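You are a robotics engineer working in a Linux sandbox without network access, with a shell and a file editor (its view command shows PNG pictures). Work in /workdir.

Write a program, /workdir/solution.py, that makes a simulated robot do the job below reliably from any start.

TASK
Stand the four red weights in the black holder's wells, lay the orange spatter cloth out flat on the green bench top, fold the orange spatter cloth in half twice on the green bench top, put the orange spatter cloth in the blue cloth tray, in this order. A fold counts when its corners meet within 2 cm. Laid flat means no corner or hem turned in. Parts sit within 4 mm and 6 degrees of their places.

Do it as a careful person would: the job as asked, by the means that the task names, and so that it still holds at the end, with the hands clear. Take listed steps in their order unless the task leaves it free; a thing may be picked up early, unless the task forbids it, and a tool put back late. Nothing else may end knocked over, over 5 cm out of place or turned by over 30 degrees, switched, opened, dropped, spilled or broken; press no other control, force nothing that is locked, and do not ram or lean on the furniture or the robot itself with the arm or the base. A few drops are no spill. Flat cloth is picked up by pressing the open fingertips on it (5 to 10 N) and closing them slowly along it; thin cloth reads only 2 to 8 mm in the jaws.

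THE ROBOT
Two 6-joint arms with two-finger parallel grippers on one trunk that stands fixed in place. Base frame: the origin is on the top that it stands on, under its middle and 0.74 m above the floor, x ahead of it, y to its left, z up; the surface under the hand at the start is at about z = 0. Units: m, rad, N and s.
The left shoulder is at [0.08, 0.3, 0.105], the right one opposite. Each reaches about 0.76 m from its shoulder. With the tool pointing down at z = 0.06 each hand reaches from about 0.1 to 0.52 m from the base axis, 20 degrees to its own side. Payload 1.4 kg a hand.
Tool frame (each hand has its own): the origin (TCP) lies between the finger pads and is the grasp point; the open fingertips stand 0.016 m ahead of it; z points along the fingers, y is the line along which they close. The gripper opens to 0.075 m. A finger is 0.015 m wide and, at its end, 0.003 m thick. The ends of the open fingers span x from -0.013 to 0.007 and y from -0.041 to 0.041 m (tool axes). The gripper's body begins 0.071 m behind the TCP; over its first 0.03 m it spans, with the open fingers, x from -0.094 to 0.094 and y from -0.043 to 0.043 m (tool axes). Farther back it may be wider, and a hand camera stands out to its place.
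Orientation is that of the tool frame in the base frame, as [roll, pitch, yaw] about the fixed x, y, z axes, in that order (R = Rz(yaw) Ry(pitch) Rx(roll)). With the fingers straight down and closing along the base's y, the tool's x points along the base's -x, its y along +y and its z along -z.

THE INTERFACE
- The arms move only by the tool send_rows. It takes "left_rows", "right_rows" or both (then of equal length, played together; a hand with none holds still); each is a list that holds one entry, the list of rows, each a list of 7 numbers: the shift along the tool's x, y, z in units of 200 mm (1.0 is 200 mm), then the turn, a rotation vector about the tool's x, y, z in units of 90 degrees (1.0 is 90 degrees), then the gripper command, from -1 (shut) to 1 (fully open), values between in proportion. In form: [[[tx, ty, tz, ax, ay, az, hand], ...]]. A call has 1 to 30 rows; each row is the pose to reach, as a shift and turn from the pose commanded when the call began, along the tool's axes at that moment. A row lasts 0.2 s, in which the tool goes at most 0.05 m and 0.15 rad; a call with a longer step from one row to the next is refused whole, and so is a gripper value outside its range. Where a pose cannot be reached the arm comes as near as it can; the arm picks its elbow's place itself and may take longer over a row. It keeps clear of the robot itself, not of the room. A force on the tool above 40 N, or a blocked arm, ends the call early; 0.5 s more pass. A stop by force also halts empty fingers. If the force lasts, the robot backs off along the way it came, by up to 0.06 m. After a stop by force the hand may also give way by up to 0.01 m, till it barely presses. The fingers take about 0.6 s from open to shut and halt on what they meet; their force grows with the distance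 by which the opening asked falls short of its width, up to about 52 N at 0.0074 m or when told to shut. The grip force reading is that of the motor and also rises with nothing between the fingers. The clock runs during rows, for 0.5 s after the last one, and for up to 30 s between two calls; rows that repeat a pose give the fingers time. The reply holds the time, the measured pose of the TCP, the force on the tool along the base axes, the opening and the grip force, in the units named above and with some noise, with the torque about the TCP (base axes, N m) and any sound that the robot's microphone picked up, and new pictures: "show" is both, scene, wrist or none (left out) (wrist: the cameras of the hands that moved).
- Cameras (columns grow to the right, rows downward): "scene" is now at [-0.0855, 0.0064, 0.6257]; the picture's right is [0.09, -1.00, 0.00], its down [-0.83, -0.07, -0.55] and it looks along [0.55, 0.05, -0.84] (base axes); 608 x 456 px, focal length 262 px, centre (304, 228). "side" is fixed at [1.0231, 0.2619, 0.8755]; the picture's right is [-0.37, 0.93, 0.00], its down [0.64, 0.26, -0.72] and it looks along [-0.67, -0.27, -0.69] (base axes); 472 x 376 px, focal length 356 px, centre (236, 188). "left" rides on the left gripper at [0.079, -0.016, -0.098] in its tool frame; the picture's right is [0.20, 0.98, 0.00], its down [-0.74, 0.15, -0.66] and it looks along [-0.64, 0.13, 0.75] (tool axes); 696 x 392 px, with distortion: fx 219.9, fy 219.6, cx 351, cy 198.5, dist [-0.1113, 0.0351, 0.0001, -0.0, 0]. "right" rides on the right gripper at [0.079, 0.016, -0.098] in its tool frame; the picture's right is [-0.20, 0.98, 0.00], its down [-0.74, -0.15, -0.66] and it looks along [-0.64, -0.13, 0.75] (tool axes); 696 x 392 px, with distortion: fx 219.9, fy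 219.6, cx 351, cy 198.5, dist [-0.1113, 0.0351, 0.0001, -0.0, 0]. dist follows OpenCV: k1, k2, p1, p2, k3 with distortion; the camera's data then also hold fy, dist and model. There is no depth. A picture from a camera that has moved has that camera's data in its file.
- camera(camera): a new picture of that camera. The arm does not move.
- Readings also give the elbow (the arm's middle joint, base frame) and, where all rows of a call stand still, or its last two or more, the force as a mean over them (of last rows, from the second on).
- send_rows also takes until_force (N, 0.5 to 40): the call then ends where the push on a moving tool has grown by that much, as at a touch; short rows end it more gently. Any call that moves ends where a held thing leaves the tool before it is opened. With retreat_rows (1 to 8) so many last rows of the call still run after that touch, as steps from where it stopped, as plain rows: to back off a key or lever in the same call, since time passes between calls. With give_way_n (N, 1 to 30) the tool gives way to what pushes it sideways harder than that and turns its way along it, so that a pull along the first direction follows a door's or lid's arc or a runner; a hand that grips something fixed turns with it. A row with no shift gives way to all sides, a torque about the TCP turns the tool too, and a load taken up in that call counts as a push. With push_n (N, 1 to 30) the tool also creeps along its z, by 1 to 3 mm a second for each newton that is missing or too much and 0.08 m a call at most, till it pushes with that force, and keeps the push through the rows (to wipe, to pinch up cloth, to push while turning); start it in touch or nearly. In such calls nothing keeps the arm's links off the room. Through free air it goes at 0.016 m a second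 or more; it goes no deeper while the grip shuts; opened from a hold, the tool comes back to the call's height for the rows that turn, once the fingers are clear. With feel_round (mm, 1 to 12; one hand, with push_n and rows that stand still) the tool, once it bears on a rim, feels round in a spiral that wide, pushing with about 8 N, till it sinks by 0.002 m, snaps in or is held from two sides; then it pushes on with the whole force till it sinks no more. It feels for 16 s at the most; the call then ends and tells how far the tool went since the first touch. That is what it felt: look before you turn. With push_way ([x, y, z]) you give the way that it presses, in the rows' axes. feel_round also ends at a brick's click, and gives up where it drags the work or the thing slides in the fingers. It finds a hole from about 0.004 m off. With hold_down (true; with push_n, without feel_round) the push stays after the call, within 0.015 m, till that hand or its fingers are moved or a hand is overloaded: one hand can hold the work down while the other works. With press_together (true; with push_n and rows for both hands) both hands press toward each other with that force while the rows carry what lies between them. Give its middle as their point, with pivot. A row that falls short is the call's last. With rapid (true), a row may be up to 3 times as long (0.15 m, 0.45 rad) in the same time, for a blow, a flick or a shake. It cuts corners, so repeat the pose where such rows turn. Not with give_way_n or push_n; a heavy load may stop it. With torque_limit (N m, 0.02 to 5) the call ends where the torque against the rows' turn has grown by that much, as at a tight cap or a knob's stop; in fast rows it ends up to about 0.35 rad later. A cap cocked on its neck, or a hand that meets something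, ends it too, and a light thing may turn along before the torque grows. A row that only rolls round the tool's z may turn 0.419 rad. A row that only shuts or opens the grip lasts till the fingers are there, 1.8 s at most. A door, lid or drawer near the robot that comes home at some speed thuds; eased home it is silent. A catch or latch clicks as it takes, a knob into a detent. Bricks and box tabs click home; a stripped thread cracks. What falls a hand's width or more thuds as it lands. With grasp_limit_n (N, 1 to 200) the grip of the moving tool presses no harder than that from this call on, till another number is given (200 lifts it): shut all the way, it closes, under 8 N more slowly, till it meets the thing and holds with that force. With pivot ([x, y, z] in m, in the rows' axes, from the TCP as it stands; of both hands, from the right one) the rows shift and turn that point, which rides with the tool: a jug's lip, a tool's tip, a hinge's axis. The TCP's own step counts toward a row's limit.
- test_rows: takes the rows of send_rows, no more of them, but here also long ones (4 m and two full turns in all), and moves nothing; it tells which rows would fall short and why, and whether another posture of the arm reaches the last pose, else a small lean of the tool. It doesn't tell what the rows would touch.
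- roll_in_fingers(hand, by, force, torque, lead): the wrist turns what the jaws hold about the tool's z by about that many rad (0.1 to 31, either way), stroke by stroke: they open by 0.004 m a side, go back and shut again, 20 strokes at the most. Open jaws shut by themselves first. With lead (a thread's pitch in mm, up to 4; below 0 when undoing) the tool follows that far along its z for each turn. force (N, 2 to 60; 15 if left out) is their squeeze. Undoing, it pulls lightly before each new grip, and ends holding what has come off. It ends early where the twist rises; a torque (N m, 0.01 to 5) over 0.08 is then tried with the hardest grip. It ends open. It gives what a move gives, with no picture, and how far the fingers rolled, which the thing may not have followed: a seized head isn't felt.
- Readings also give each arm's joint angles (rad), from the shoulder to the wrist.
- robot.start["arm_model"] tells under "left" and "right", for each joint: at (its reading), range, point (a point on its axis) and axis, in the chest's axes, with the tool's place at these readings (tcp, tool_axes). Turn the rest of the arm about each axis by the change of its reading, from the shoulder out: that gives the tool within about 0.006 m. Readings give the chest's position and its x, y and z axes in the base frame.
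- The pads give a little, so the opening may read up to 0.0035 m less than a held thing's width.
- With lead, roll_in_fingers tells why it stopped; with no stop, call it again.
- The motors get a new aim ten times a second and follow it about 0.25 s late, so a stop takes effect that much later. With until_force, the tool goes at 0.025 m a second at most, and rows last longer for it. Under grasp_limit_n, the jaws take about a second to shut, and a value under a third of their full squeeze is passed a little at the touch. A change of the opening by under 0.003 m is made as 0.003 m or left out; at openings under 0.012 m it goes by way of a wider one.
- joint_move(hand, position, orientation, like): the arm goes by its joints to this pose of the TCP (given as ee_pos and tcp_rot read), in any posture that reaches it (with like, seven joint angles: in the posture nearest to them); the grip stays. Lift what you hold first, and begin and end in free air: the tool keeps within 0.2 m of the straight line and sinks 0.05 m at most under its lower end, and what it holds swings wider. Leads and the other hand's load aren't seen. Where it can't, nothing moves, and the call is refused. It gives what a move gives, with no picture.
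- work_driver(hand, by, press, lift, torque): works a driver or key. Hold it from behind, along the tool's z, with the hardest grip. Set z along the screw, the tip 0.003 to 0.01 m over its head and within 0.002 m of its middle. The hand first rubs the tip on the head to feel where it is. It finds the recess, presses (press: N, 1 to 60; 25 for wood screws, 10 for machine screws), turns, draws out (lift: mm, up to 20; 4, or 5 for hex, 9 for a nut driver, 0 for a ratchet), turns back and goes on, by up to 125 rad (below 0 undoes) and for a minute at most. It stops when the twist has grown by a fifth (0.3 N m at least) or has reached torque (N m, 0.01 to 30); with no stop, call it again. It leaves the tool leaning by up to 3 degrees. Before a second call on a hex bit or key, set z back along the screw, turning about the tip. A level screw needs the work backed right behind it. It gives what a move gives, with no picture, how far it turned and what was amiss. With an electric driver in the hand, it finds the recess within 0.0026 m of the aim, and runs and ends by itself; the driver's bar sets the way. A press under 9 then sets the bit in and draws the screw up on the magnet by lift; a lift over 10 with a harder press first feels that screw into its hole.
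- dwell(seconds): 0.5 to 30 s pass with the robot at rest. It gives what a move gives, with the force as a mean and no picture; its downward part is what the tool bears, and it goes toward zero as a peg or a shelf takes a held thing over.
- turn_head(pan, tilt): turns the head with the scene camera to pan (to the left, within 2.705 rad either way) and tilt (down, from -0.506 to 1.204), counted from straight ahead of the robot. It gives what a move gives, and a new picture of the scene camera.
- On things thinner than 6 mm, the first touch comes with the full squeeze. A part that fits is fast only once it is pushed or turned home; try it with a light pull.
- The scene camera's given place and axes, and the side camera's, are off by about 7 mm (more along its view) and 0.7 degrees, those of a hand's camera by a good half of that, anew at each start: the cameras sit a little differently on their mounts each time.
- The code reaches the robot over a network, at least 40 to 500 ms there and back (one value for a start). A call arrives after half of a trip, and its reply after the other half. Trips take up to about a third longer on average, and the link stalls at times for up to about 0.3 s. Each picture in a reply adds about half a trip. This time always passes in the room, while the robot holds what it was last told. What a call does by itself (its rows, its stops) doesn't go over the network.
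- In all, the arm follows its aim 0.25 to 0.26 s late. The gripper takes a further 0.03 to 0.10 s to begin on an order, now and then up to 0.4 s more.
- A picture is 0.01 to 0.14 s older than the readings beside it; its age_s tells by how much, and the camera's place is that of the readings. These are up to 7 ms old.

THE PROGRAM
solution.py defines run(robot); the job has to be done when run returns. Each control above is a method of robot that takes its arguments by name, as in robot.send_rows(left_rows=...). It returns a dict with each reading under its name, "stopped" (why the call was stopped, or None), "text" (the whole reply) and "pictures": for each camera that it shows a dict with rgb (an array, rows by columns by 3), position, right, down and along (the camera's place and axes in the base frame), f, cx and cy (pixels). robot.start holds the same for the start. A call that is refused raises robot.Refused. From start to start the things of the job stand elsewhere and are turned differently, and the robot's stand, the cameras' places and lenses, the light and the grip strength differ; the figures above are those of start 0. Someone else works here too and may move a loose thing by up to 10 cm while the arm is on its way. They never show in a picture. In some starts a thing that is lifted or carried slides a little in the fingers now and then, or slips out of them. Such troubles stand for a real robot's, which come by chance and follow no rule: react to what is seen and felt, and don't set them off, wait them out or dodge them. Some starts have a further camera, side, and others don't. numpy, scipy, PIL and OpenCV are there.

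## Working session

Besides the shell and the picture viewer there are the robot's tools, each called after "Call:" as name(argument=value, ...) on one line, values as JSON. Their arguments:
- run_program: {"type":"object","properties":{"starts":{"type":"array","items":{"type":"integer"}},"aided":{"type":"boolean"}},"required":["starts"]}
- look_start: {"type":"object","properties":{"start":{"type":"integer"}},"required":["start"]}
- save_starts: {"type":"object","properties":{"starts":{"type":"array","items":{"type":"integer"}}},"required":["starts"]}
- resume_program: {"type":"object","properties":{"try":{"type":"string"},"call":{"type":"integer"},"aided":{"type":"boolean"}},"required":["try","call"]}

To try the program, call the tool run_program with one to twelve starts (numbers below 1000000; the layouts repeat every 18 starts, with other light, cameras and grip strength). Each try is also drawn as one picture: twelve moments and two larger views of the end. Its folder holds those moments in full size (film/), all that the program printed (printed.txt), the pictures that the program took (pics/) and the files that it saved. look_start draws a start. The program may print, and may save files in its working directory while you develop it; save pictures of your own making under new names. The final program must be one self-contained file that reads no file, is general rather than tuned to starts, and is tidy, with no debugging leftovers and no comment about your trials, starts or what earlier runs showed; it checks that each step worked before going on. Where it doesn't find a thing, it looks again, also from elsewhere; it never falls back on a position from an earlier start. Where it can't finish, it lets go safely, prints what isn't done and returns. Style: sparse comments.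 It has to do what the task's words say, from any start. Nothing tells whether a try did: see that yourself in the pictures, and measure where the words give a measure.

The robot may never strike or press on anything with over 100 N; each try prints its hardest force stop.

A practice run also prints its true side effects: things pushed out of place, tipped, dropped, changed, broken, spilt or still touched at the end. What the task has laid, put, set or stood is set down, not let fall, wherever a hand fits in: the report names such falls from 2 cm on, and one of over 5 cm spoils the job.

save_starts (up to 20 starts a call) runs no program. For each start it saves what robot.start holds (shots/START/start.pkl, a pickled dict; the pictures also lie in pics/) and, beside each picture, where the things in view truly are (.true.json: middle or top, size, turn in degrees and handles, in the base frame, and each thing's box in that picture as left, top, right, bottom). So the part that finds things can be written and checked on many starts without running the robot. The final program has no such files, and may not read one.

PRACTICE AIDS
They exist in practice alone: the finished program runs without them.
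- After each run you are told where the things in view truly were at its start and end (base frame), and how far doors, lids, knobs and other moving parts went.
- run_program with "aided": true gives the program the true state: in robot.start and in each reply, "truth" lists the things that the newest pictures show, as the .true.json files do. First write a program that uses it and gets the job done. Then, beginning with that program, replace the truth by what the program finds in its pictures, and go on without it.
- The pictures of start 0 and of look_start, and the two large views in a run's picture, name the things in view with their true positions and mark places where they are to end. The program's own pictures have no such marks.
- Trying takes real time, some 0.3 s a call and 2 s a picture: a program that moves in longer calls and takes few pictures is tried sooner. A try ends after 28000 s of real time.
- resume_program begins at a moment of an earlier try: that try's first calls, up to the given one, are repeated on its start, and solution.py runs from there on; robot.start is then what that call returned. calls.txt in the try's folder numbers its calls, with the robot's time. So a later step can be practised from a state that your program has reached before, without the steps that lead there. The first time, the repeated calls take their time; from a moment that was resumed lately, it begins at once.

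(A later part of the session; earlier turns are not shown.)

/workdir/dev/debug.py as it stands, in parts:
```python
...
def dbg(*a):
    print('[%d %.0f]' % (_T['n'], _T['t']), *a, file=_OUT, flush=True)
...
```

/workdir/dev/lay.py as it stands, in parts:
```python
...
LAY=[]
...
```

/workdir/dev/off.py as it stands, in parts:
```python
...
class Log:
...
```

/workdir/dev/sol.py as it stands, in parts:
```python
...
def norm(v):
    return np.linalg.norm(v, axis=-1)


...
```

View /workdir/view/a.png

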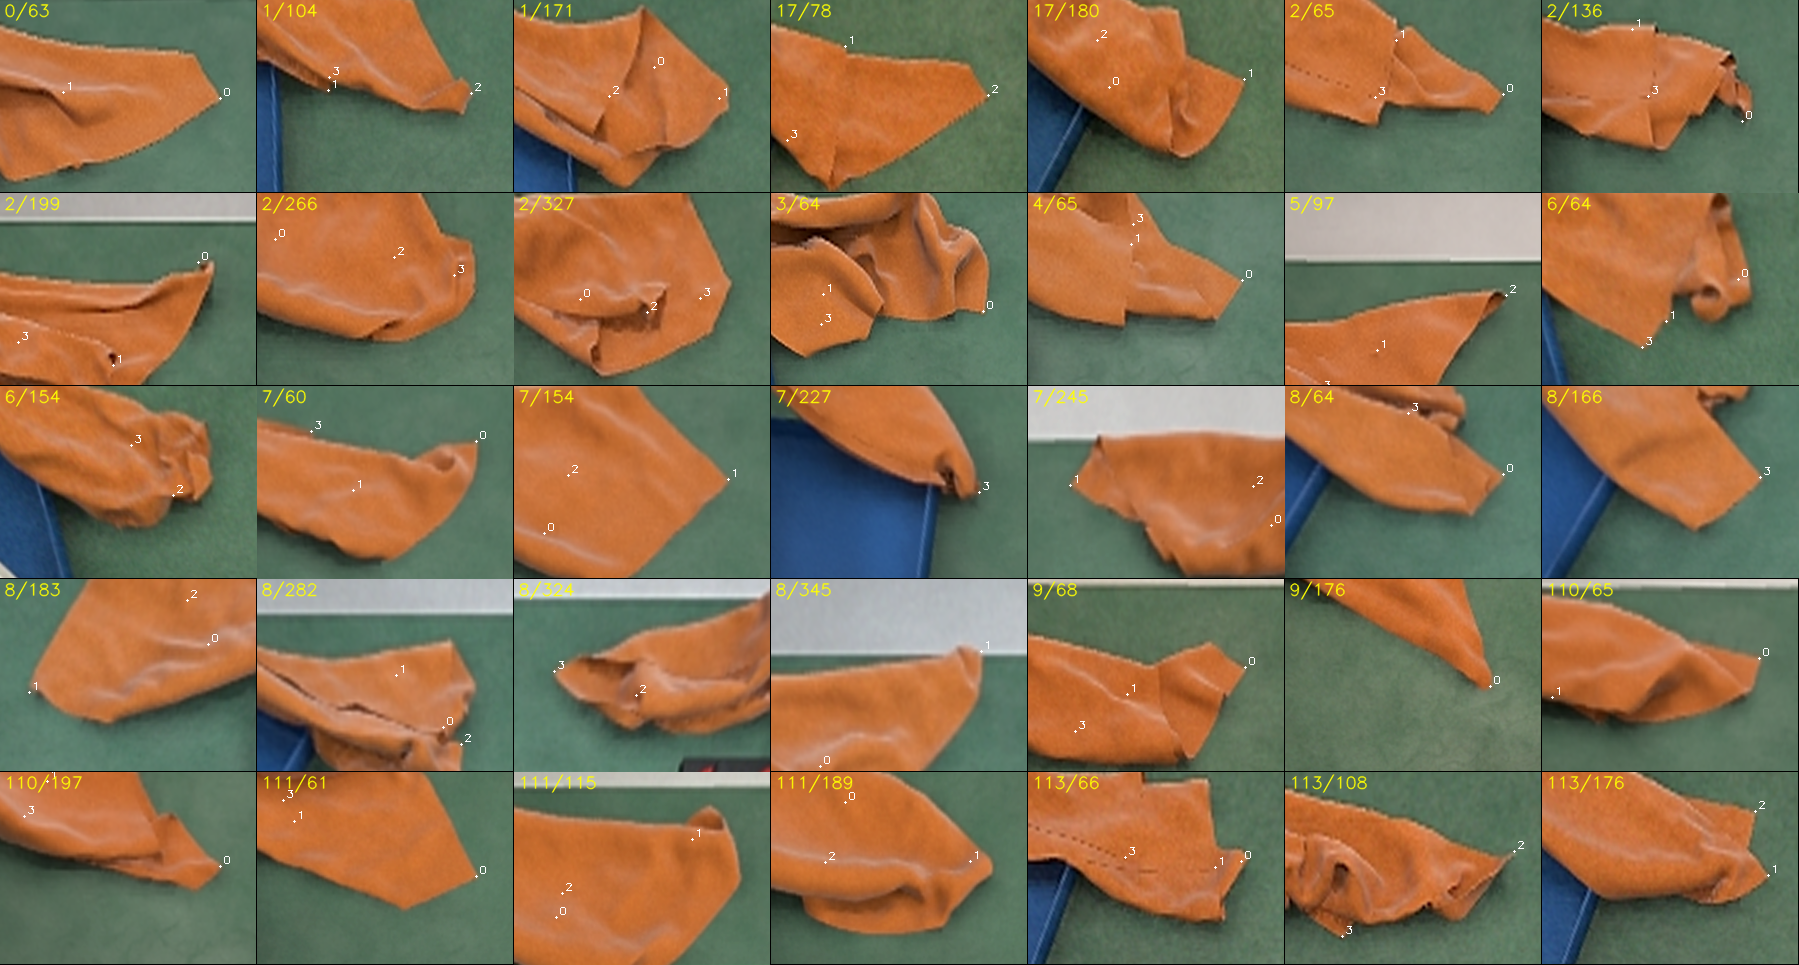

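```bash
cd /workdir/dev; cat > t_ap2.py <<'E'
import sys,re,glob,numpy as np
for d in sorted(sum((glob.glob('/workdir/runs/'+a) for a in sys.argv[1:]),[])):
    st=None
    for l in open(d+'/dbg.txt'):
        n=l.split()[0][1:] if l.startswith('[') else ''
        if '> take_apex' in l: st=['%s/%s'%(d.split('start')[1],n)]; k=0
        elif st is None: continue
        elif '> spread' in l or '> fold_once' in l: print(*st); st=None
        elif 'true take_second' in l and len(st)==1:
            C=np.array(eval(l.split('take_second')[1])); o=np.argsort(-C[:,0])[:2]; st.append('gap %d'%(1000*np.linalg.norm(C[o[0]]-C[o[1]])))
        elif 'PINCH' in l:
            p=np.array(re.findall(r'\[([^\[\]]*)\]',l)[1].split(),float); z=np.array(re.findall(r'\[([^\[\]]*)\]',l)[2].split(),float)
            dd=np.array(re.findall(r'\[([^\[\]]*)\]\s*$',l)[0].split(),float); o=np.argsort(dd)
            st.append('| (%.2f %.2f) lean %.1f c%d@%d c%d@%d'%(*p,np.arccos(-z[2]),o[0],1000*dd[o[0]],o[1],1000*dd[o[1]]))
        elif 'Stopped' in l: st.append('!'+l.split('Stopped')[1][:22].strip())
        elif '< stretch' in l: st.append('span %.2f'%float(l.split()[-1]))
        elif 'TRUE' in l:
            C=np.array(eval(l.split('TRUE')[1].split(']]')[0]+']]')); o=float(l.split(']]')[1].split()[0])
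            k+=1
            if o>.8 and k==2 or k==1 and o<.55:
                s=np.linalg.norm(C-np.roll(C,-1,0),axis=1); st.append('open %.2f nl=c%d sides %s z %s'%(o,np.argmax(C[:,1]-C[:,0]),np.round(s*1000).astype(int),np.round(C[:,2]*1000).astype(int))); print(*st); st=None
    if st: print(*st)
E
python3 t_ap2.py '032*' '037*' | cut -c1-210
```

```text
0/75 gap 105 | (0.47 0.01) lean 0.3 c1@6 c3@102 span 0.41 open 0.95 nl=c3 sides [413 409 346 340] z [3 1 0 1]
1/118 gap 90 | (0.40 0.04) lean 0.1 c3@14 c1@91 !the cloth is not in t | (0.40 0.04) lean 0.1 c3@14 c1@93 !the cloth is not in t | (0.41 0.05) lean 0.2 c3@12 c1@96 !the cloth is not in t !no second corner coul 
1/186 gap 301 | (0.45 -0.01) lean 0.1 c0@13 c2@243 span 0.40 open 0.86 nl=c2 sides [397 261 403 323] z [ 2 13  3  8]
17/91 gap 197 | (0.44 0.06) lean 0.3 c3@9 c1@189 span 0.39
17/196 gap 82 | (0.48 0.00) lean 0.3 c0@9 c2@78 span 0.40 open 0.89 nl=c2 sides [410 364 304 406] z [1 5 3 1]
2/79 gap 378 | (0.43 -0.01) lean 0.1 c1@14 c0@197 !the cloth is not in t | (0.44 -0.01) lean 0.1 c1@16 c0@195 !right hand out of rea | (0.45 -0.00) lean 0.2 c1@12 c0@198 !the cloth is not in t !no second corner
2/151 gap 191 | (0.29 -0.00) lean 0.0 c1@42 c3@119 span 0.34 !the cloth has not ope open 0.30 nl=c2 sides [234  98 194 160] z [13 10  1  4]
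2/213 gap 304 | (0.35 0.03) lean 0.0 c3@28 c0@149 span 0.37 open 0.81 nl=c1 sides [231 393 351 375] z [15  2 18  1]
2/291 gap 158 | (0.49 -0.03) lean 0.3 c2@11 c0@150 span 0.44 !these are not neighbo open 0.30 nl=c1 sides [181 202 268  68] z [ 1 10 13 18]
2/343 gap 83 | (0.44 0.04) lean 0.3 c0@3 c2@86 span 0.34 open 0.86 nl=c2 sides [336 390 276 378] z [ 1  1  1 25]
3/78 gap 61 | (0.44 0.03) lean 0.2 c1@23 c3@62 span 0.35 open 0.90 nl=c3 sides [376 349 387 374] z [1 1 1 1]
4/79 gap 161 | (0.44 -0.05) lean 0.0 c1@8 c3@159 span 0.39 open 0.97 nl=c3 sides [414 410 410 408] z [1 3 1 1]
5/109 gap 248 | (0.42 -0.04) lean 0.0 c3@30 c1@190 span 0.36 !stopped in row 8 (rig open 0.84 nl=c1 sides [296 248 416 382] z [1 6 1 1]
6/78 gap 41 | (0.28 0.21) lean 0.0 c2@117 c3@169 span 0.37 !the cloth has not ope open 0.19 nl=c2 sides [ 85 195 142 137] z [2 1 1 4]
6/176 gap 141 | (0.44 0.14) lean 0.0 c3@25 c1@118 span 0.34 open 0.95 nl=c0 sides [390 374 396 410] z [ 1  1 20  1]
7/74 gap 118 | (0.43 0.00) lean 0.0 c3@25 c1@93 span 0.40 open 0.97 nl=c1 sides [412 408 406 397] z [ 3 12  9  2]
7/178 gap 10 | (0.41 0.05) lean 0.2 c0@20 c2@25 span 0.37 !the cloth has not ope !stopped in row 9 (lef open 0.20 nl=c0 sides [184 181 202 198] z [30  2 10 21]
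7/259 gap 45 | (0.40 -0.04) lean 0.0 c2@8 c0@39 span 0.40 open 0.97 nl=c0 sides [412 405 408 398] z [5 1 8 1]
8/78 gap 123 | (0.49 0.06) lean 0.4 c1@23 c3@144 !stopped in row 4 (rig | (0.49 0.06) lean 0.4 c1@17 c3@139 span 0.38 open 0.91 nl=c3 sides [417 406 340 316] z [ 2  1 -5  1]
8/197 gap 8 | (0.42 0.05) lean 0.2 c0@27 c2@29 !stopped in row 3 (rig | (0.44 0.04) lean 0.2 c0@9 c2@11 span 0.38 open 0.97 nl=c2 sides [405 413 407 409] z [7 1 1 1]
8/358 gap 76 | (0.45 0.02) lean 0.2 c0@16 c2@64 span 0.40 open 0.96 nl=c2 sides [408 402 404 404] z [1 1 1 1]
9/81 gap 21 | (0.40 0.05) lean 0.2 c3@61 c1@65 span 0.34 open 0.88 nl=c3 sides [413 278 412 409] z [1 1 2 2]
9/188 gap 81 | (0.43 0.01) lean 0.1 c1@9 c3@76 span 0.41 open 0.98 nl=c3 sides [415 407 414 406] z [3 4 5 1]
110/78 gap 65 | (0.44 0.01) lean 0.2 c1@3 c3@63 span 0.39 open 0.97 nl=c3 sides [411 399 392 383] z [11  1  1 17]
110/211 gap 34 | (0.43 0.04) lean 0.2 c1@34 c3@60 span 0.37
111/74 gap 128 | (0.42 0.02) lean 0.1 c1@21 c3@107 span 0.36 open 0.93 nl=c3 sides [406 318 403 408] z [7 1 0 3]
111/129 gap 73 | (0.46 0.00) lean 0.2 c2@18 c0@65 span 0.38 open 0.98 nl=c0 sides [407 412 409 411] z [7 1 1 1]
111/203 gap 41 | (0.45 0.03) lean 0.2 c0@15 c2@24 span 0.36 open 0.98 nl=c2 sides [411 399 410 409] z [ 1 12  9  8]
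113/122 gap 25 | (0.43 -0.06) lean 0.0 c1@10 c3@21 span 0.39 open 0.98 nl=c3 sides [407 415 412 416] z [4 2 1 4]
113/232 gap 127 | (0.36 -0.11) lean 0.0 c3@18 c1@108 span 0.39
114/167 gap 67 | (0.41 0.17) lean 0.0 c1@19 c3@54 !the cloth is not in t | (0.40 0.16) lean 0.0 c1@27 c3@55 !the cloth is not in t | (0.40 0.16) lean 0.0 c1@32 c3@63 !stopped in row 10 (le open 0.23 nl=c0 sides
114/245 gap 35 | (0.41 0.17) lean 0.0 c2@9 c0@44 span 0.35 !the cloth has not ope open 0.25 nl=c0 sides [147 178 187 167] z [31 16 28  1]
118/76 gap 42 | (0.41 0.03) lean 0.2 c1@11 c3@35 !the cloth is not in t | (0.41 0.02) lean 0.2 c1@18 c3@41 !the cloth is not in t | (0.42 0.02) lean 0.2 c1@22 c3@41 !the cloth is not in t !no second corner coul
118/143 gap 10 | (0.41 0.06) lean 0.3 c1@5 c3@13 span 0.36 open 0.85 nl=c3 sides [414 407 316 388] z [1 1 1 1]
120/77 gap 71 | (0.43 0.00) lean 0.0 c1@8 c3@64 !right hand out of rea | (0.42 -0.00) lean 0.0 c1@18 c3@60 !right hand out of rea | (0.42 -0.01) lean 0.0 c1@26 c3@54 !the cloth is not in t !no second corner cou
120/144 gap 45 | (0.41 0.05) lean 0.1 c1@20 c3@47 span 0.34 open 0.94 nl=c3 sides [407 391 378 396] z [ 1 13  1 20]
121/90 gap 41 | (0.39 0.03) lean 0.0 c1@8 c3@41 span 0.36 open 0.83 nl=c3 sides [414 401 302 384] z [  1   4 -17  30]
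121/221 gap 46 | (0.42 0.05) lean 0.1 c1@8 c3@54 span 0.37
122/85 gap 11 | (0.43 -0.08) lean 0.0 c3@17 c1@23 span 0.42 !left hand out of reac open 0.96 nl=c3 sides [417 407 344 357] z [5 1 8 1]
122/187 gap 22 | (0.41 -0.07) lean 0.0 c3@29 c1@31 span 0.37 open 0.98 nl=c3 sides [413 408 409 412] z [8 1 5 1]
123/76 gap 88 | (0.39 0.00) lean 0.1 c1@40 c3@98 span 0.39 !the cloth has not ope open 0.20 nl=c2 sides [175 150 216 194] z [ 4  1 14 35]
123/154 gap 34 | (0.41 0.05) lean 0.2 c3@13 c1@23 span 0.32 open 0.86 nl=c3 sides [407 307 328 323] z [2 2 5 1]
123/209 gap 48 | (0.43 0.05) lean 0.3 c1@16 c3@52 !the cloth is not in t | (0.42 0.05) lean 0.3 c1@8 c3@46 span 0.34
124/80 gap 21 | (0.44 0.04) lean 0.3 c3@9 c1@14 span 0.37 !the cloth has not ope open 0.20 nl=c0 sides [232 155 130 216] z [12 15 10 15]
124/139 gap 70 | (0.44 0.01) lean 0.2 c3@21 c1@54 span 0.40 !stopped in row 8 (rig open 0.26 nl=c0 sides [307 221 227 197] z [ 8  1 24 17]
124/191 gap 52 | (0.38 0.07) lean 0.2 c3@18 c1@49 span 0.33 open 0.94 nl=c1 sides [399 402 409 389] z [8 1 1 6]
```

```bash
cd /workdir; ls runs/032_start0 | head; grep -n -A12 "def take_apex" dev/src_035/6_cloth.py; grep -n -A26 "def spread" dev/src_035/6_cloth.py | grep -n stretch; grep -h "true stretch" runs/032_start{0,4,7,8}/dbg.txt | head -12 | cut -c1-170;  grep -h "true stretch" runs/037_start1{10,18,20,21}/dbg.txt | grep "0\.5[0-9]* \[" | head -12 | cut -c1-170; cd dev; python3 t_kite.py '03[27]_*' apex
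```

```text
calls.txt
dbg.txt
film
film.png
log.pkl
pics
printed.txt
solution.py
217:    def take_apex(self, span):
218-        """Lays the doubled triangle down; one hand lets go and takes the upper corner at its apex."""
219-        hands, (x, y) = self.hands, self.place
220-        arm = min(self.rig.arms, key=lambda arm: abs(arm.base[1] - y + .03))
221-        hands.carry_both([(x + .15, .3), (.25, .1)], y - .02 * arm.side, span, pace=.03)
222-        hands.carry({arm: (np.array([.23, y + .09 * arm.side, .04]), None)})
223-        hands.let_go(arm)
224-        self.rig.park(arm)
225-        self.take_second(arm, lambda rim: np.abs(rim[:, 1] - y) < .2, lambda rim: rim[:, 0], jaw=.036, depth=.021)
226-
227-    def lay_out(self, span):
228-        """Swings the lower hem in and lays the cloth away from it, so that the held corners drop over the bench's edge."""
229-        hands, edge, y = self.hands, self.bench.edge, self.place[1]
12:120-                span = hands.stretch(x, y, .34)
21:129-        span = hands.stretch(x - .02, y, .42)
[75 200]    true stretch 0.553 [[0.359, -0.307, 0.336], [0.36, -0.014, 0.071], [0.357, 0.304, 0.248], [0.368, 0.035, 0.139]] 0.11
[92 249]    true stretch 0.414 [[0.311, -0.129, 0.041], [0.354, -0.212, 0.408], [0.332, 0.149, 0.333], [0.353, 0.122, 0.151]] 0.11
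[116 326]    true stretch 0.375 [[0.322, -0.214, 0.047], [0.342, -0.215, 0.411], [0.372, 0.175, 0.407], [0.335, 0.172, 0.052]] 0.12
[79 188]    true stretch 0.572 [[0.363, -0.365, 0.323], [0.375, -0.064, 0.09], [0.363, 0.248, 0.336], [0.387, -0.138, 0.244]] 0.16
[95 226]    true stretch 0.390 [[0.343, -0.247, 0.033], [0.333, -0.257, 0.421], [0.346, 0.151, 0.417], [0.356, 0.13, 0.102]] 0.1
[74 176]    true stretch 0.571 [[0.376, -0.34, 0.311], [0.365, -0.038, 0.106], [0.362, 0.286, 0.349], [0.381, -0.021, 0.078]] 0.1
[92 216]    true stretch 0.400 [[0.334, -0.221, 0.034], [0.339, 0.157, 0.063], [0.34, 0.19, 0.428], [0.353, -0.216, 0.398]] 0.09
[112 272]    true stretch 0.364 [[0.337, -0.208, 0.051], [0.343, 0.174, 0.075], [0.377, 0.195, 0.42], [0.33, -0.196, 0.428]] 0.13
[133 329]    true stretch 0.431 [[0.336, -0.19, 0.028], [0.304, 0.202, 0.051], [0.349, 0.217, 0.423], [0.341, -0.205, 0.417]] 0.08
[178 443]    true stretch 0.569 [[0.358, 0.014, 0.095], [0.36, -0.302, 0.338], [0.358, 0.007, 0.08], [0.362, 0.284, 0.338]] 0.15
[196 484]    true stretch 0.368 [[0.342, -0.204, 0.42], [0.304, -0.163, 0.071], [0.355, -0.201, 0.403], [0.345, 0.177, 0.423]] 0.13
[240 604]    true stretch 0.312 [[0.34, 0.131, 0.308], [0.413, 0.169, 0.031], [0.337, 0.134, 0.298], [0.369, -0.175, 0.33]] 0.13
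[78 205]    true stretch 0.560 [[0.353, -0.313, 0.344], [0.369, -0.004, 0.076], [0.382, 0.297, 0.319], [0.364, -0.005, 0.12]] 0.11
[211 589]    true stretch 0.565 [[0.357, -0.316, 0.335], [0.363, 0.0, 0.091], [0.368, 0.305, 0.318], [0.351, -0.019, 0.127]] 0.12
[76 185]    true stretch 0.566 [[0.36, -0.318, 0.341], [0.366, -0.015, 0.08], [0.364, 0.295, 0.345], [0.36, 0.02, 0.123]] 0.12
[143 362]    true stretch 0.522 [[0.346, -0.288, 0.337], [0.363, 0.028, 0.121], [0.357, 0.296, 0.323], [0.364, 0.016, 0.085]] 0.12
[77 204]    true stretch 0.568 [[0.371, -0.333, 0.332], [0.364, -0.008, 0.087], [0.362, 0.292, 0.338], [0.357, -0.024, 0.106]] 0.11
[144 400]    true stretch 0.552 [[0.37, -0.322, 0.324], [0.388, 0.006, 0.12], [0.364, 0.283, 0.336], [0.343, -0.009, 0.091]] 0.12
[90 220]    true stretch 0.539 [[0.336, -0.299, 0.313], [0.38, -0.005, 0.148], [0.367, 0.301, 0.356], [0.369, 0.028, 0.108]] 0.11
[221 575]    true stretch 0.571 [[0.368, -0.305, 0.343], [0.368, 0.021, 0.106], [0.338, 0.311, 0.346], [0.339, 0.014, 0.103]] 0.12
46
```

View /workdir/view/a.png

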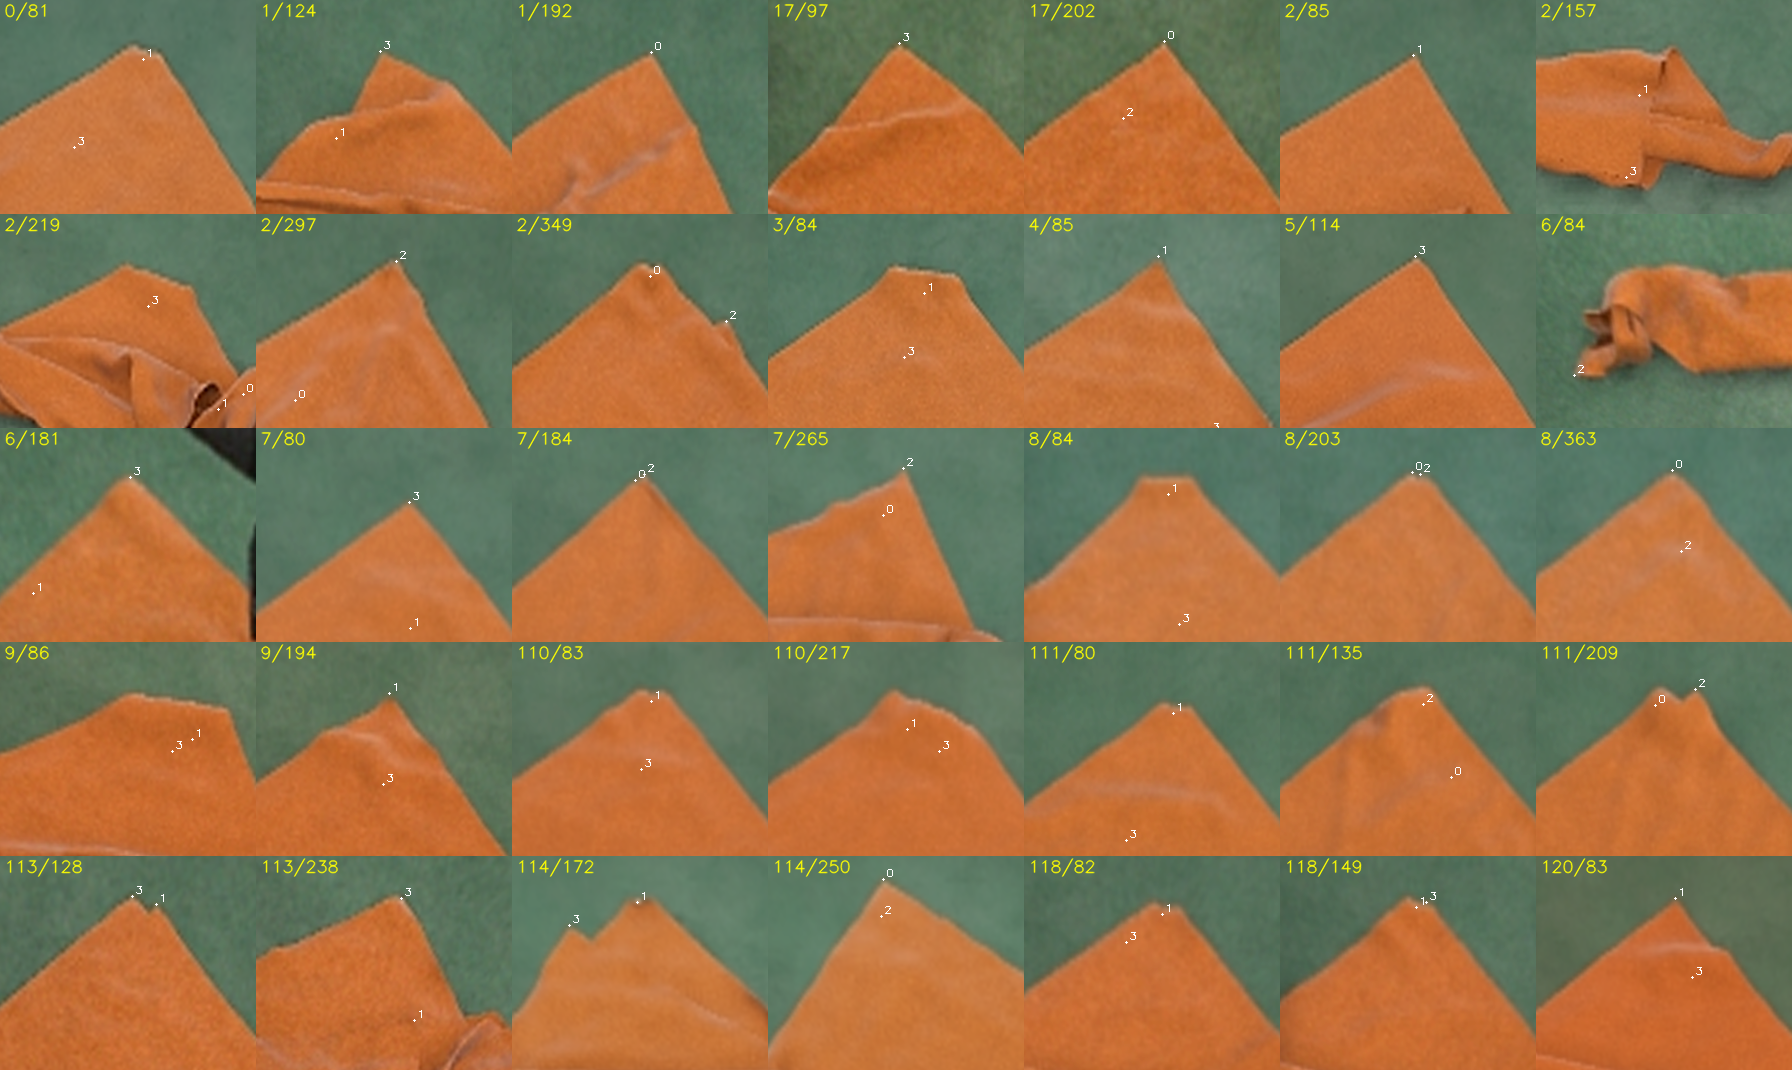

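```bash
cd /workdir/dev; python3 - <<'E'
from off import *
def show(d,lo,hi,arms=('right',)):
    L=Log('../runs/'+d)
    for e in L.log:
        if lo<=e['n']<=hi and e['name']=='send_rows':
            r=e['reply']
            for a in arms: print(d[-3:],e['n'],a[0],e['kw'].get('grasp_limit_n',''),r[a+'_ee_pos'],'w',r[a+'_width'],'g',r[a+'_grip_force'],'F',r.get(a+'_mean force',r[a+'_contact_force']),'q',r[a+'_joint angles'])
    return L
L=show('037_start120',85,92); print(L.rig.right.low,L.rig.right.high,L.rig.right.base)
show('037_start120',106,109)
show('037_start118',85,89);show('037_start118',96,99);show('037_start118',207,210,('left','right'));show('037_start121',181,184,('left','right'))
show('037_start111',172,175,('left','right'))
show('037_start122',107,108,('left',))
show('037_start110',86,90)
E
```

```text
120 85 r  [0.4141, 0.0147, 0.0195] w 0.036 g 0.0 F [5.0, 5.2, 7.0] q [0.661, 1.014, 0.0, 0.733, 1.342, 1.538, 0.628]
120 86 r  [0.4135, 0.0143, 0.0173] w 0.036 g 0.1 F [-1.7, 0.0, 9.9] q [0.661, 1.016, 0.0, 0.74, 1.339, 1.539, 0.628]
120 87 r 40.0 [0.4138, 0.0138, 0.0175] w 0.0 g 20.2 F [1.51, 2.44, 11.96] q [0.66, 1.016, 0.0, 0.738, 1.339, 1.539, 0.623]
120 88 r 45.0 [0.4138, 0.0138, 0.0175] w 0.0 g 20.4 F [2.01, 3.3, 12.41] q [0.66, 1.016, 0.0, 0.738, 1.339, 1.539, 0.623]
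120 89 r 200.0 [0.4121, 0.0155, 0.0204] w 0.0179 g 0.1 F [0.24, 0.2, 1.25] q [0.663, 1.009, 0.0, 0.74, 1.342, 1.534, 0.625]
120 90 r  [0.4246, 0.0127, 0.0588] w 0.0445 g 0.0 F [3.3, 3.7, 0.6] q [0.639, 0.878, 0.0, 0.829, 1.26, 1.51, 0.574]
120 91 r  [0.0886, -0.6141, 0.0993] w 0.0445 g 0.0 F [-0.5, -4.3, 0.6] q [-1.499, 0.117, 0.0, 1.789, 0.998, 1.531, -0.012]
[-2.5831 -1.5359  0.42   -1.5359  0.0349 -2.0595] [3.0194 2.0595 3.0543 1.5359 3.1067 2.0595] [ 0.06 -0.3 ]
120 106 r  [0.4033, 0.006, 0.0164] w 0.0355 g 0.2 F [-0.3, 1.1, 17.2] q [0.653, 0.901, 0.0, 0.956, 1.234, 1.543, 0.756]
120 107 r 40.0 [0.403, 0.004, 0.0159] w 0.0 g 38.3 F [-1.42, -0.25, 16.14] q [0.651, 0.906, 0.0, 0.949, 1.246, 1.546, 0.749]
120 108 r 45.0 [0.403, 0.004, 0.0159] w 0.0 g 38.5 F [0.67, 1.26, 17.37] q [0.651, 0.906, 0.0, 0.949, 1.246, 1.546, 0.749]
120 109 r 200.0 [0.4031, 0.0041, 0.0157] w 0.0349 g 0.1 F [-1.1, -0.11, 16.43] q [0.651, 0.906, 0.0, 0.951, 1.244, 1.545, 0.749]
118 85 r  [0.4102, 0.0376, 0.0189] w 0.036 g 0.1 F [2.6, 2.9, 13.2] q [0.768, 0.913, 0.0, 0.909, 1.148, 1.723, 0.595]
118 86 r 40.0 [0.411, 0.0381, 0.0192] w 0.0 g 5.1 F [2.41, 3.68, 12.12] q [0.766, 0.909, 0.0, 0.915, 1.141, 1.717, 0.593]
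118 87 r 45.0 [0.411, 0.0381, 0.0192] w 0.0 g 5.5 F [2.55, 3.81, 11.89] q [0.766, 0.909, 0.0, 0.915, 1.141, 1.717, 0.593]
118 88 r 200.0 [0.4121, 0.0403, 0.019] w 0.0354 g 0.0 F [-0.6, 1.45, 10.54] q [0.766, 0.911, 0.0, 0.913, 1.133, 1.712, 0.593]
118 89 r  [0.4124, 0.0383, 0.0429] w 0.0357 g 0.1 F [-6.4, -5.2, -2.1] q [0.764, 0.911, 0.0, 0.817, 1.229, 1.717, 0.593]
118 96 r 40.0 [0.4109, 0.0285, 0.0188] w 0.0 g 4.9 F [2.0, 2.59, 13.28] q [0.754, 0.885, 0.0, 0.962, 1.126, 1.717, 0.572]
118 97 r 45.0 [0.4109, 0.0285, 0.0188] w 0.0 g 4.8 F [2.26, 2.83, 13.23] q [0.754, 0.883, 0.0, 0.962, 1.126, 1.717, 0.572]
118 98 r 200.0 [0.4125, 0.0325, 0.019] w 0.0357 g 0.1 F [1.62, 2.94, 12.89] q [0.754, 0.883, 0.0, 0.963, 1.11, 1.707, 0.572]
118 99 r  [0.4122, 0.0297, 0.0413] w 0.0357 g 0.1 F [-4.6, -4.0, -1.9] q [0.752, 0.881, 0.0, 0.878, 1.203, 1.714, 0.571]
118 207 l  [0.5586, 0.1826, 0.0203] w 0.042 g 0.0 F [5.4, -1.8, 10.7] q [0.211, 0.977, 0.0, 0.785, 1.201, 1.737, 1.042]
118 207 r  [0.5664, -0.1628, 0.018] w 0.042 g 0.2 F [-5.8, -1.6, 7.4] q [0.311, 0.96, 0.0, 0.841, 1.077, 1.913, 0.871]
118 208 l 40.0 [0.5567, 0.1843, 0.0198] w 0.0027 g 47.4 F [0.51, -0.43, 8.88] q [0.211, 0.977, 0.0, 0.789, 1.208, 1.742, 1.042]
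118 208 r 40.0 [0.5676, -0.1618, 0.0177] w 0.0 g 22.0 F [-4.17, -0.53, 7.73] q [0.309, 0.962, 0.0, 0.84, 1.073, 1.902, 0.869]
118 209 l 45.0 [0.5567, 0.1843, 0.0198] w 0.0027 g 48.0 F [-0.28, -0.01, 8.49] q [0.211, 0.977, 0.0, 0.789, 1.208, 1.742, 1.042]
118 209 r 45.0 [0.5676, -0.1618, 0.0177] w 0.0 g 21.2 F [-4.48, -0.57, 8.06] q [0.309, 0.962, 0.0, 0.84, 1.073, 1.902, 0.869]
118 210 l 200.0 [0.5605, 0.1825, 0.0202] w 0.0414 g 0.1 F [-1.66, -0.11, 8.64] q [0.211, 0.976, 0.0, 0.789, 1.19, 1.74, 1.044]
118 210 r 200.0 [0.5716, -0.159, 0.0187] w 0.0417 g 0.1 F [-5.1, -0.59, 6.66] q [0.309, 0.962, 0.0, 0.838, 1.054, 1.894, 0.869]
121 181 l  [0.5568, 0.1891, 0.0224] w 0.0417 g 0.1 F [7.4, -1.7, 4.2] q [0.218, 0.906, 0.0, 0.915, 1.08, 1.759, 0.827]
121 181 r  [0.5609, -0.1553, 0.0244] w 0.0417 g 0.0 F [6.3, 3.3, 6.4] q [0.302, 0.915, 0.0, 0.894, 1.072, 1.854, 0.99]
121 182 l  [0.556, 0.1893, 0.0202] w 0.0417 g 0.1 F [3.3, -1.0, 10.0] q [0.218, 0.899, 0.0, 0.935, 1.065, 1.759, 0.827]
121 182 r  [0.5594, -0.155, 0.0217] w 0.0417 g 0.0 F [-5.0, 0.0, 8.9] q [0.302, 0.904, 0.0, 0.925, 1.047, 1.85, 0.984]
121 183 l 40.0 [0.5542, 0.1906, 0.0196] w 0.0023 g 37.2 F [1.15, -0.69, 7.87] q [0.218, 0.894, 0.0, 0.948, 1.063, 1.761, 0.82]
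121 183 r 40.0 [0.5558, -0.159, 0.0209] w 0.0 g 29.2 F [-2.75, -0.29, 9.65] q [0.298, 0.904, 0.0, 0.925, 1.066, 1.852, 0.979]
121 184 l 45.0 [0.5543, 0.1906, 0.0196] w 0.0023 g 37.0 F [-1.53, -0.03, 6.28] q [0.218, 0.894, 0.0, 0.948, 1.063, 1.761, 0.82]
121 184 r 45.0 [0.5558, -0.159, 0.0209] w 0.0 g 29.6 F [-3.06, -0.57, 9.65] q [0.297, 0.904, 0.0, 0.925, 1.066, 1.85, 0.979]
111 172 l  [0.5784, 0.1967, 0.1173] w 0.0021 g 47.7 F [0.71, -1.02, 1.38] q [0.349, 0.545, 0.0, 1.34, 0.668, 1.813, -1.265]
111 172 r  [0.5686, -0.1794, 0.1201] w 0.0023 g 51.6 F [0.94, 1.33, 1.84] q [0.377, 0.464, 0.0, 1.475, 0.524, 1.787, -1.141]
111 173 l  [0.2518, 0.2093, 0.0188] w 0.0021 g 48.1 F [2.6, -1.6, -0.6] q [0.89, -0.279, 0.0, 2.601, 0.555, 1.976, -0.712]
111 173 r  [0.2312, -0.1787, 0.0182] w 0.0023 g 51.0 F [2.5, 3.3, -0.2] q [1.028, -0.309, 0.0, 2.608, 0.532, 1.977, -0.469]
111 174 l  [0.2242, 0.2096, 0.0278] w 0.0152 g 0.1 F [2.5, -2.7, 0.0] q [1.023, -0.375, 0.0, 2.62, 0.679, 2.012, -0.583]
111 174 r  [0.2094, -0.1806, 0.0214] w 0.0161 g 0.0 F [1.4, 1.1, -0.2] q [1.124, -0.356, 0.0, 2.615, 0.623, 1.998, -0.368]
111 175 l  [0.219, 0.215, 0.0963] w 0.0451 g 0.0 F [1.2, 0.4, -3.0] q [1.044, -0.463, 0.0, 2.389, 1.037, 2.033, -0.546]
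111 175 r  [0.2089, -0.1848, 0.0998] w 0.0453 g 0.1 F [2.3, -0.1, -2.8] q [1.136, -0.464, 0.0, 2.358, 0.997, 2.025, -0.349]
122 107 l  [0.6486, 0.1205, 0.1023] w 0.0546 g 0.1 F [-0.1, -0.3, -1.5] q [0.358, 1.148, 0.0, 0.262, 1.194, 1.538, -1.503]
122 108 l  [0.6498, 0.12, 0.1111] w 0.0546 g 0.0 F [3.8, -2.1, -0.6] q [0.358, 1.082, 0.0, 0.372, 1.127, 1.538, -1.504]
110 86 r  [0.4298, 0.0203, 0.0172] w 0.0358 g 0.1 F [0.5, 0.4, 15.5] q [0.696, 0.93, 0.0, 0.885, 1.147, 1.648, 0.504]
110 87 r 40.0 [0.4315, 0.0219, 0.0173] w 0.0022 g 51.1 F [-2.63, -0.98, 14.92] q [0.695, 0.93, 0.0, 0.883, 1.14, 1.641, 0.503]
110 88 r 45.0 [0.4315, 0.0219, 0.0174] w 0.0022 g 51.1 F [-5.72, -3.87, 12.72] q [0.695, 0.93, 0.0, 0.883, 1.14, 1.641, 0.503]
110 89 r  [0.4337, 0.0237, 0.0376] w 0.0022 g 51.2 F [-6.8, -5.6, -1.2] q [0.695, 0.944, 0.0, 0.778, 1.222, 1.641, 0.503]
110 90 r  [0.332, -0.1506, 0.4219] w 0.0019 g 51.3 F [0.9, 0.9, 4.0] q [0.26, -0.204, 0.0, 1.103, 1.311, 1.379, 1.442]
```

```bash
cd /workdir/dev; for s in 110 111 113 114 118 120 121 122 123 124; do grep -A400 "> take_far_end" ../runs/037_start$s/dbg.txt | awk -v s=$s '/> take_far_end/{a=$5; f=1} /true take_second/&&f{print s,a,$0; f=0}' | cut -c1-150; done; grep -h CAL ../runs/037_start*/dbg.txt | cut -c1-90; python3 -c "
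from lay import LAY
for k,v in (LAY.items() if isinstance(LAY,dict) else enumerate(LAY)): print(k,v)" | cut -c1-160
```

```text
110 [left] [65 178]    true take_second [[0.505, -0.047, 0.001], [0.457, 0.213, 0.001], [0.473, 0.451, 0.149], [0.465, 0.257, 0.008]]
110 [left] [197 561]    true take_second [[0.338, -0.039, 0.013], [0.454, 0.178, 0.001], [0.473, 0.448, 0.154], [0.41, 0.207, 0.001]]
111 [left] [61 157]    true take_second [[0.313, -0.051, 0.001], [0.382, 0.178, 0.001], [0.413, 0.43, 0.186], [0.407, 0.191, 0.003]]
111 [left] [115 308]    true take_second [[0.376, 0.195, 0.005], [0.477, 0.025, 0.001], [0.41, 0.189, 0.001], [0.422, 0.439, 0.173]]
111 [left] [189 495]    true take_second [[0.46, 0.132, 0.001], [0.38, -0.025, 0.008], [0.368, 0.151, 0.023], [0.421, 0.445, 0.18]]
113 [left] [66 182]    true take_second [[0.425, -0.022, 0.001], [0.413, 0.011, 0.006], [0.456, 0.274, 0.104], [0.417, 0.121, 0.016]]
113 [right] [86 233]    true take_second [[0.495, -0.527, 0.165], [0.51, -0.479, 0.17], [0.392, -0.235, 0.011], [0.557, -0.252, 0.001]]
113 [left] [108 295]    true take_second [[0.47, 0.367, 0.168], [0.407, 0.236, 0.053], [0.429, -0.114, 0.031], [0.348, 0.096, 0.001]]
113 [left] [176 486]    true take_second [[0.45, 0.311, 0.009], [0.389, -0.012, 0.004], [0.471, 0.005, 0.001], [0.435, 0.319, 0.005]]
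113 [right] [196 537]    true take_second [[0.504, -0.216, 0.001], [0.514, -0.513, 0.131], [0.496, -0.515, 0.094], [0.525, -0.182, 0.001]]
113 [left] [218 606]    true take_second [[0.47, 0.354, 0.164], [0.491, 0.016, 0.004], [0.437, -0.079, 0.001], [0.428, 0.138, 0.001]]
114 [left] [67 192]    true take_second [[0.608, 0.165, 0.009], [0.467, 0.357, 0.001], [0.448, 0.614, 0.155], [0.449, 0.351, 0.003]]
114 [left] [89 253]    true take_second [[0.467, 0.18, 0.01], [0.408, 0.433, 0.007], [0.456, 0.627, 0.157], [0.412, 0.365, 0.007]]
114 [left] [110 311]    true take_second [[0.481, 0.203, 0.008], [0.46, 0.514, 0.001], [0.503, 0.575, 0.035], [0.343, 0.306, 0.006]]
114 [left] [131 367]    true take_second [[0.458, 0.278, 0.008], [0.492, 0.582, 0.005], [0.502, 0.604, 0.047], [0.344, 0.307, 0.003]]
114 [left] [152 428]    true take_second [[0.505, 0.615, 0.125], [0.359, 0.348, 0.001], [0.39, 0.184, 0.008], [0.597, 0.454, 0.005]]
114 [left] [218 598]    true take_second [[0.385, 0.342, 0.003], [0.473, 0.622, 0.171], [0.453, 0.384, 0.001], [0.33, 0.155, 0.005]]
118 [left] [61 158]    true take_second [[0.444, -0.042, 0.001], [0.306, 0.189, 0.005], [0.469, 0.437, 0.177], [0.415, 0.158, 0.008]]
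118 [left] [129 336]    true take_second [[0.315, 0.065, 0.003], [0.465, 0.268, 0.009], [0.457, 0.459, 0.169], [0.44, 0.263, 0.001]]
120 [left] [63 175]    true take_second [[0.446, -0.039, 0.002], [0.456, 0.116, 0.008], [0.463, 0.434, 0.176], [0.385, 0.157, 0.006]]
120 [left] [130 370]    true take_second [[0.348, -0.049, 0.007], [0.414, 0.194, 0.001], [0.463, 0.432, 0.173], [0.394, 0.136, 0.002]]
121 [left] [74 190]    true take_second [[0.429, 0.008, 0.001], [0.45, 0.155, 0.021], [0.482, 0.45, 0.185], [0.403, 0.206, 0.001]]
121 [right] [198 525]    true take_second [[0.507, -0.449, 0.163], [0.432, -0.197, 0.015], [0.517, 0.09, 0.001], [0.466, -0.16, 0.004]]
122 [left] [70 192]    true take_second [[0.421, -0.118, 0.001], [0.453, 0.141, 0.002], [0.475, 0.362, 0.181], [0.47, 0.01, 0.011]]
122 [left] [172 484]    true take_second [[0.36, -0.136, 0.002], [0.443, 0.099, 0.002], [0.467, 0.369, 0.167], [0.477, 0.035, 0.013]]
123 [left] [64 160]    true take_second [[0.381, -0.012, 0.001], [0.402, 0.171, 0.001], [0.452, 0.45, 0.167], [0.447, 0.291, 0.011]]
123 [left] [121 315]    true take_second [[0.439, 0.013, 0.012], [0.473, 0.187, 0.001], [0.502, 0.411, 0.166], [0.449, 0.253, 0.001]]
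123 [right] [140 361]    true take_second [[0.507, -0.46, 0.184], [0.433, -0.162, 0.004], [0.457, 0.039, 0.001], [0.457, -0.213, 0.006]]
123 [right] [195 505]    true take_second [[0.492, -0.44, 0.173], [0.432, -0.123, 0.013], [0.515, 0.05, 0.001], [0.42, -0.141, 0.001]]
124 [left] [65 184]    true take_second [[0.467, 0.381, 0.1], [0.333, 0.188, 0.001], [0.397, 0.018, 0.001], [0.464, 0.134, 0.012]]
124 [left] [125 356]    true take_second [[0.412, -0.015, 0.011], [0.549, 0.11, 0.003], [0.472, 0.44, 0.165], [0.527, 0.202, 0.001]]
124 [left] [176 489]    true take_second [[0.452, 0.438, 0.163], [0.357, 0.187, 0.003], [0.384, -0.035, 0.001], [0.427, 0.246, 0.001]]
[9 25] CAL holder [ 0.3098 -0.3112  0.0036] tray [0.2864 0.5014 0.0887] edge 0.592 [('left
[9 23] CAL holder [ 0.2597 -0.3617  0.0012] tray [0.3216 0.3974 0.1918] edge 0.54 [('left'
[11 31] CAL holder [ 0.3095 -0.4111  0.0039] tray [ 0.339   0.3566 -0.349 ] edge 0.592 [('
[9 24] CAL holder [ 0.3094 -0.1105 -0.0012] tray [0.2738 0.556  0.2551] edge 0.59 [('left'
[9 24] CAL holder [ 0.31   -0.3112  0.003 ] tray [ 0.2932  0.4876 -0.2246] edge 0.592 [('l
[9 22] CAL holder [ 0.2596 -0.3614  0.0024] tray [0.3575 0.268  0.0481] edge 0.542 [('left
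[9 25] CAL holder [ 0.3099 -0.3113  0.0013] tray [0.3334 0.3959 0.4281] edge 0.58800000000
[10 26] CAL holder [ 0.3094 -0.3111  0.0023] tray [0.2954 0.4945 0.3352] edge 0.592 [('lef
[9 27] CAL holder [ 0.3093 -0.4116  0.004 ] tray [ 0.3305  0.3362 -0.4079] edge 0.592 [('l
[9 23] CAL holder [ 0.3095 -0.3113  0.001 ] tray [ 0.3594  0.4587 -0.239 ] edge 0.58800000
[9 25] CAL holder [ 0.3093 -0.3108  0.0031] tray [0.318  0.4577 0.0365] edge 0.59 [('left'
[9 23] CAL holder [ 0.3095 -0.3108  0.0025] tray [ 0.3888  0.3801 -0.4815] edge 0.592 [('l
0 {'tray': array([0.287     , 0.364     , 1.58824962]), 'holder': array([ 0.31, -0.36,  0.  ]), 'far': 0.595}
1 {'tray': array([0.263     , 0.353     , 1.58824962]), 'holder': array([ 0.31, -0.31,  0.  ]), 'far': 0.595}
2 {'tray': array([0.286     , 0.501     , 1.65806279]), 'holder': array([ 0.31, -0.31,  0.  ]), 'far': 0.595}
3 {'tray': array([0.323     , 0.399     , 1.76278254]), 'holder': array([ 0.26, -0.36,  0.  ]), 'far': 0.5449999999999999}
4 {'tray': array([0.325     , 0.366     , 2.07694181]), 'holder': array([ 0.31, -0.36,  0.  ]), 'far': 0.595}
5 {'tray': array([0.339     , 0.357     , 1.22173048]), 'holder': array([ 0.31, -0.41,  0.  ]), 'far': 0.595}
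6 {'tray': array([0.274     , 0.555     , 1.83259571]), 'holder': array([ 0.31, -0.11,  0.  ]), 'far': 0.595}
7 {'tray': array([0.32      , 0.396     , 1.44862328]), 'holder': array([ 0.31, -0.31,  0.  ]), 'far': 0.595}
8 {'tray': array([0.377     , 0.435     , 1.04719755]), 'holder': array([ 0.31, -0.31,  0.  ]), 'far': 0.595}
9 {'tray': array([0.351     , 0.439     , 1.57079633]), 'holder': array([ 0.31, -0.31,  0.  ]), 'far': 0.595}
10 {'tray': array([0.293     , 0.488     , 1.34390352]), 'holder': array([ 0.31, -0.31,  0.  ]), 'far': 0.595}
11 {'tray': array([0.357    , 0.269    , 1.6231562]), 'holder': array([ 0.26, -0.36,  0.  ]), 'far': 0.5449999999999999}
12 {'tray': array([0.334     , 0.397     , 2.00712864]), 'holder': array([ 0.31, -0.31,  0.  ]), 'far': 0.595}
13 {'tray': array([0.295     , 0.495     , 1.90240888]), 'holder': array([ 0.31, -0.31,  0.  ]), 'far': 0.595}
14 {'tray': array([0.33     , 0.337    , 1.1693706]), 'holder': array([ 0.31, -0.41,  0.  ]), 'far': 0.595}
15 {'tray': array([0.36      , 0.459     , 1.32645023]), 'holder': array([ 0.31, -0.31,  0.  ]), 'far': 0.595}
16 {'tray': array([0.318     , 0.458     , 1.60570291]), 'holder': array([ 0.31, -0.31,  0.  ]), 'far': 0.595}
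17 {'tray': array([0.389     , 0.381     , 1.08210414]), 'holder': array([ 0.31, -0.31,  0.  ]), 'far': 0.595}
```

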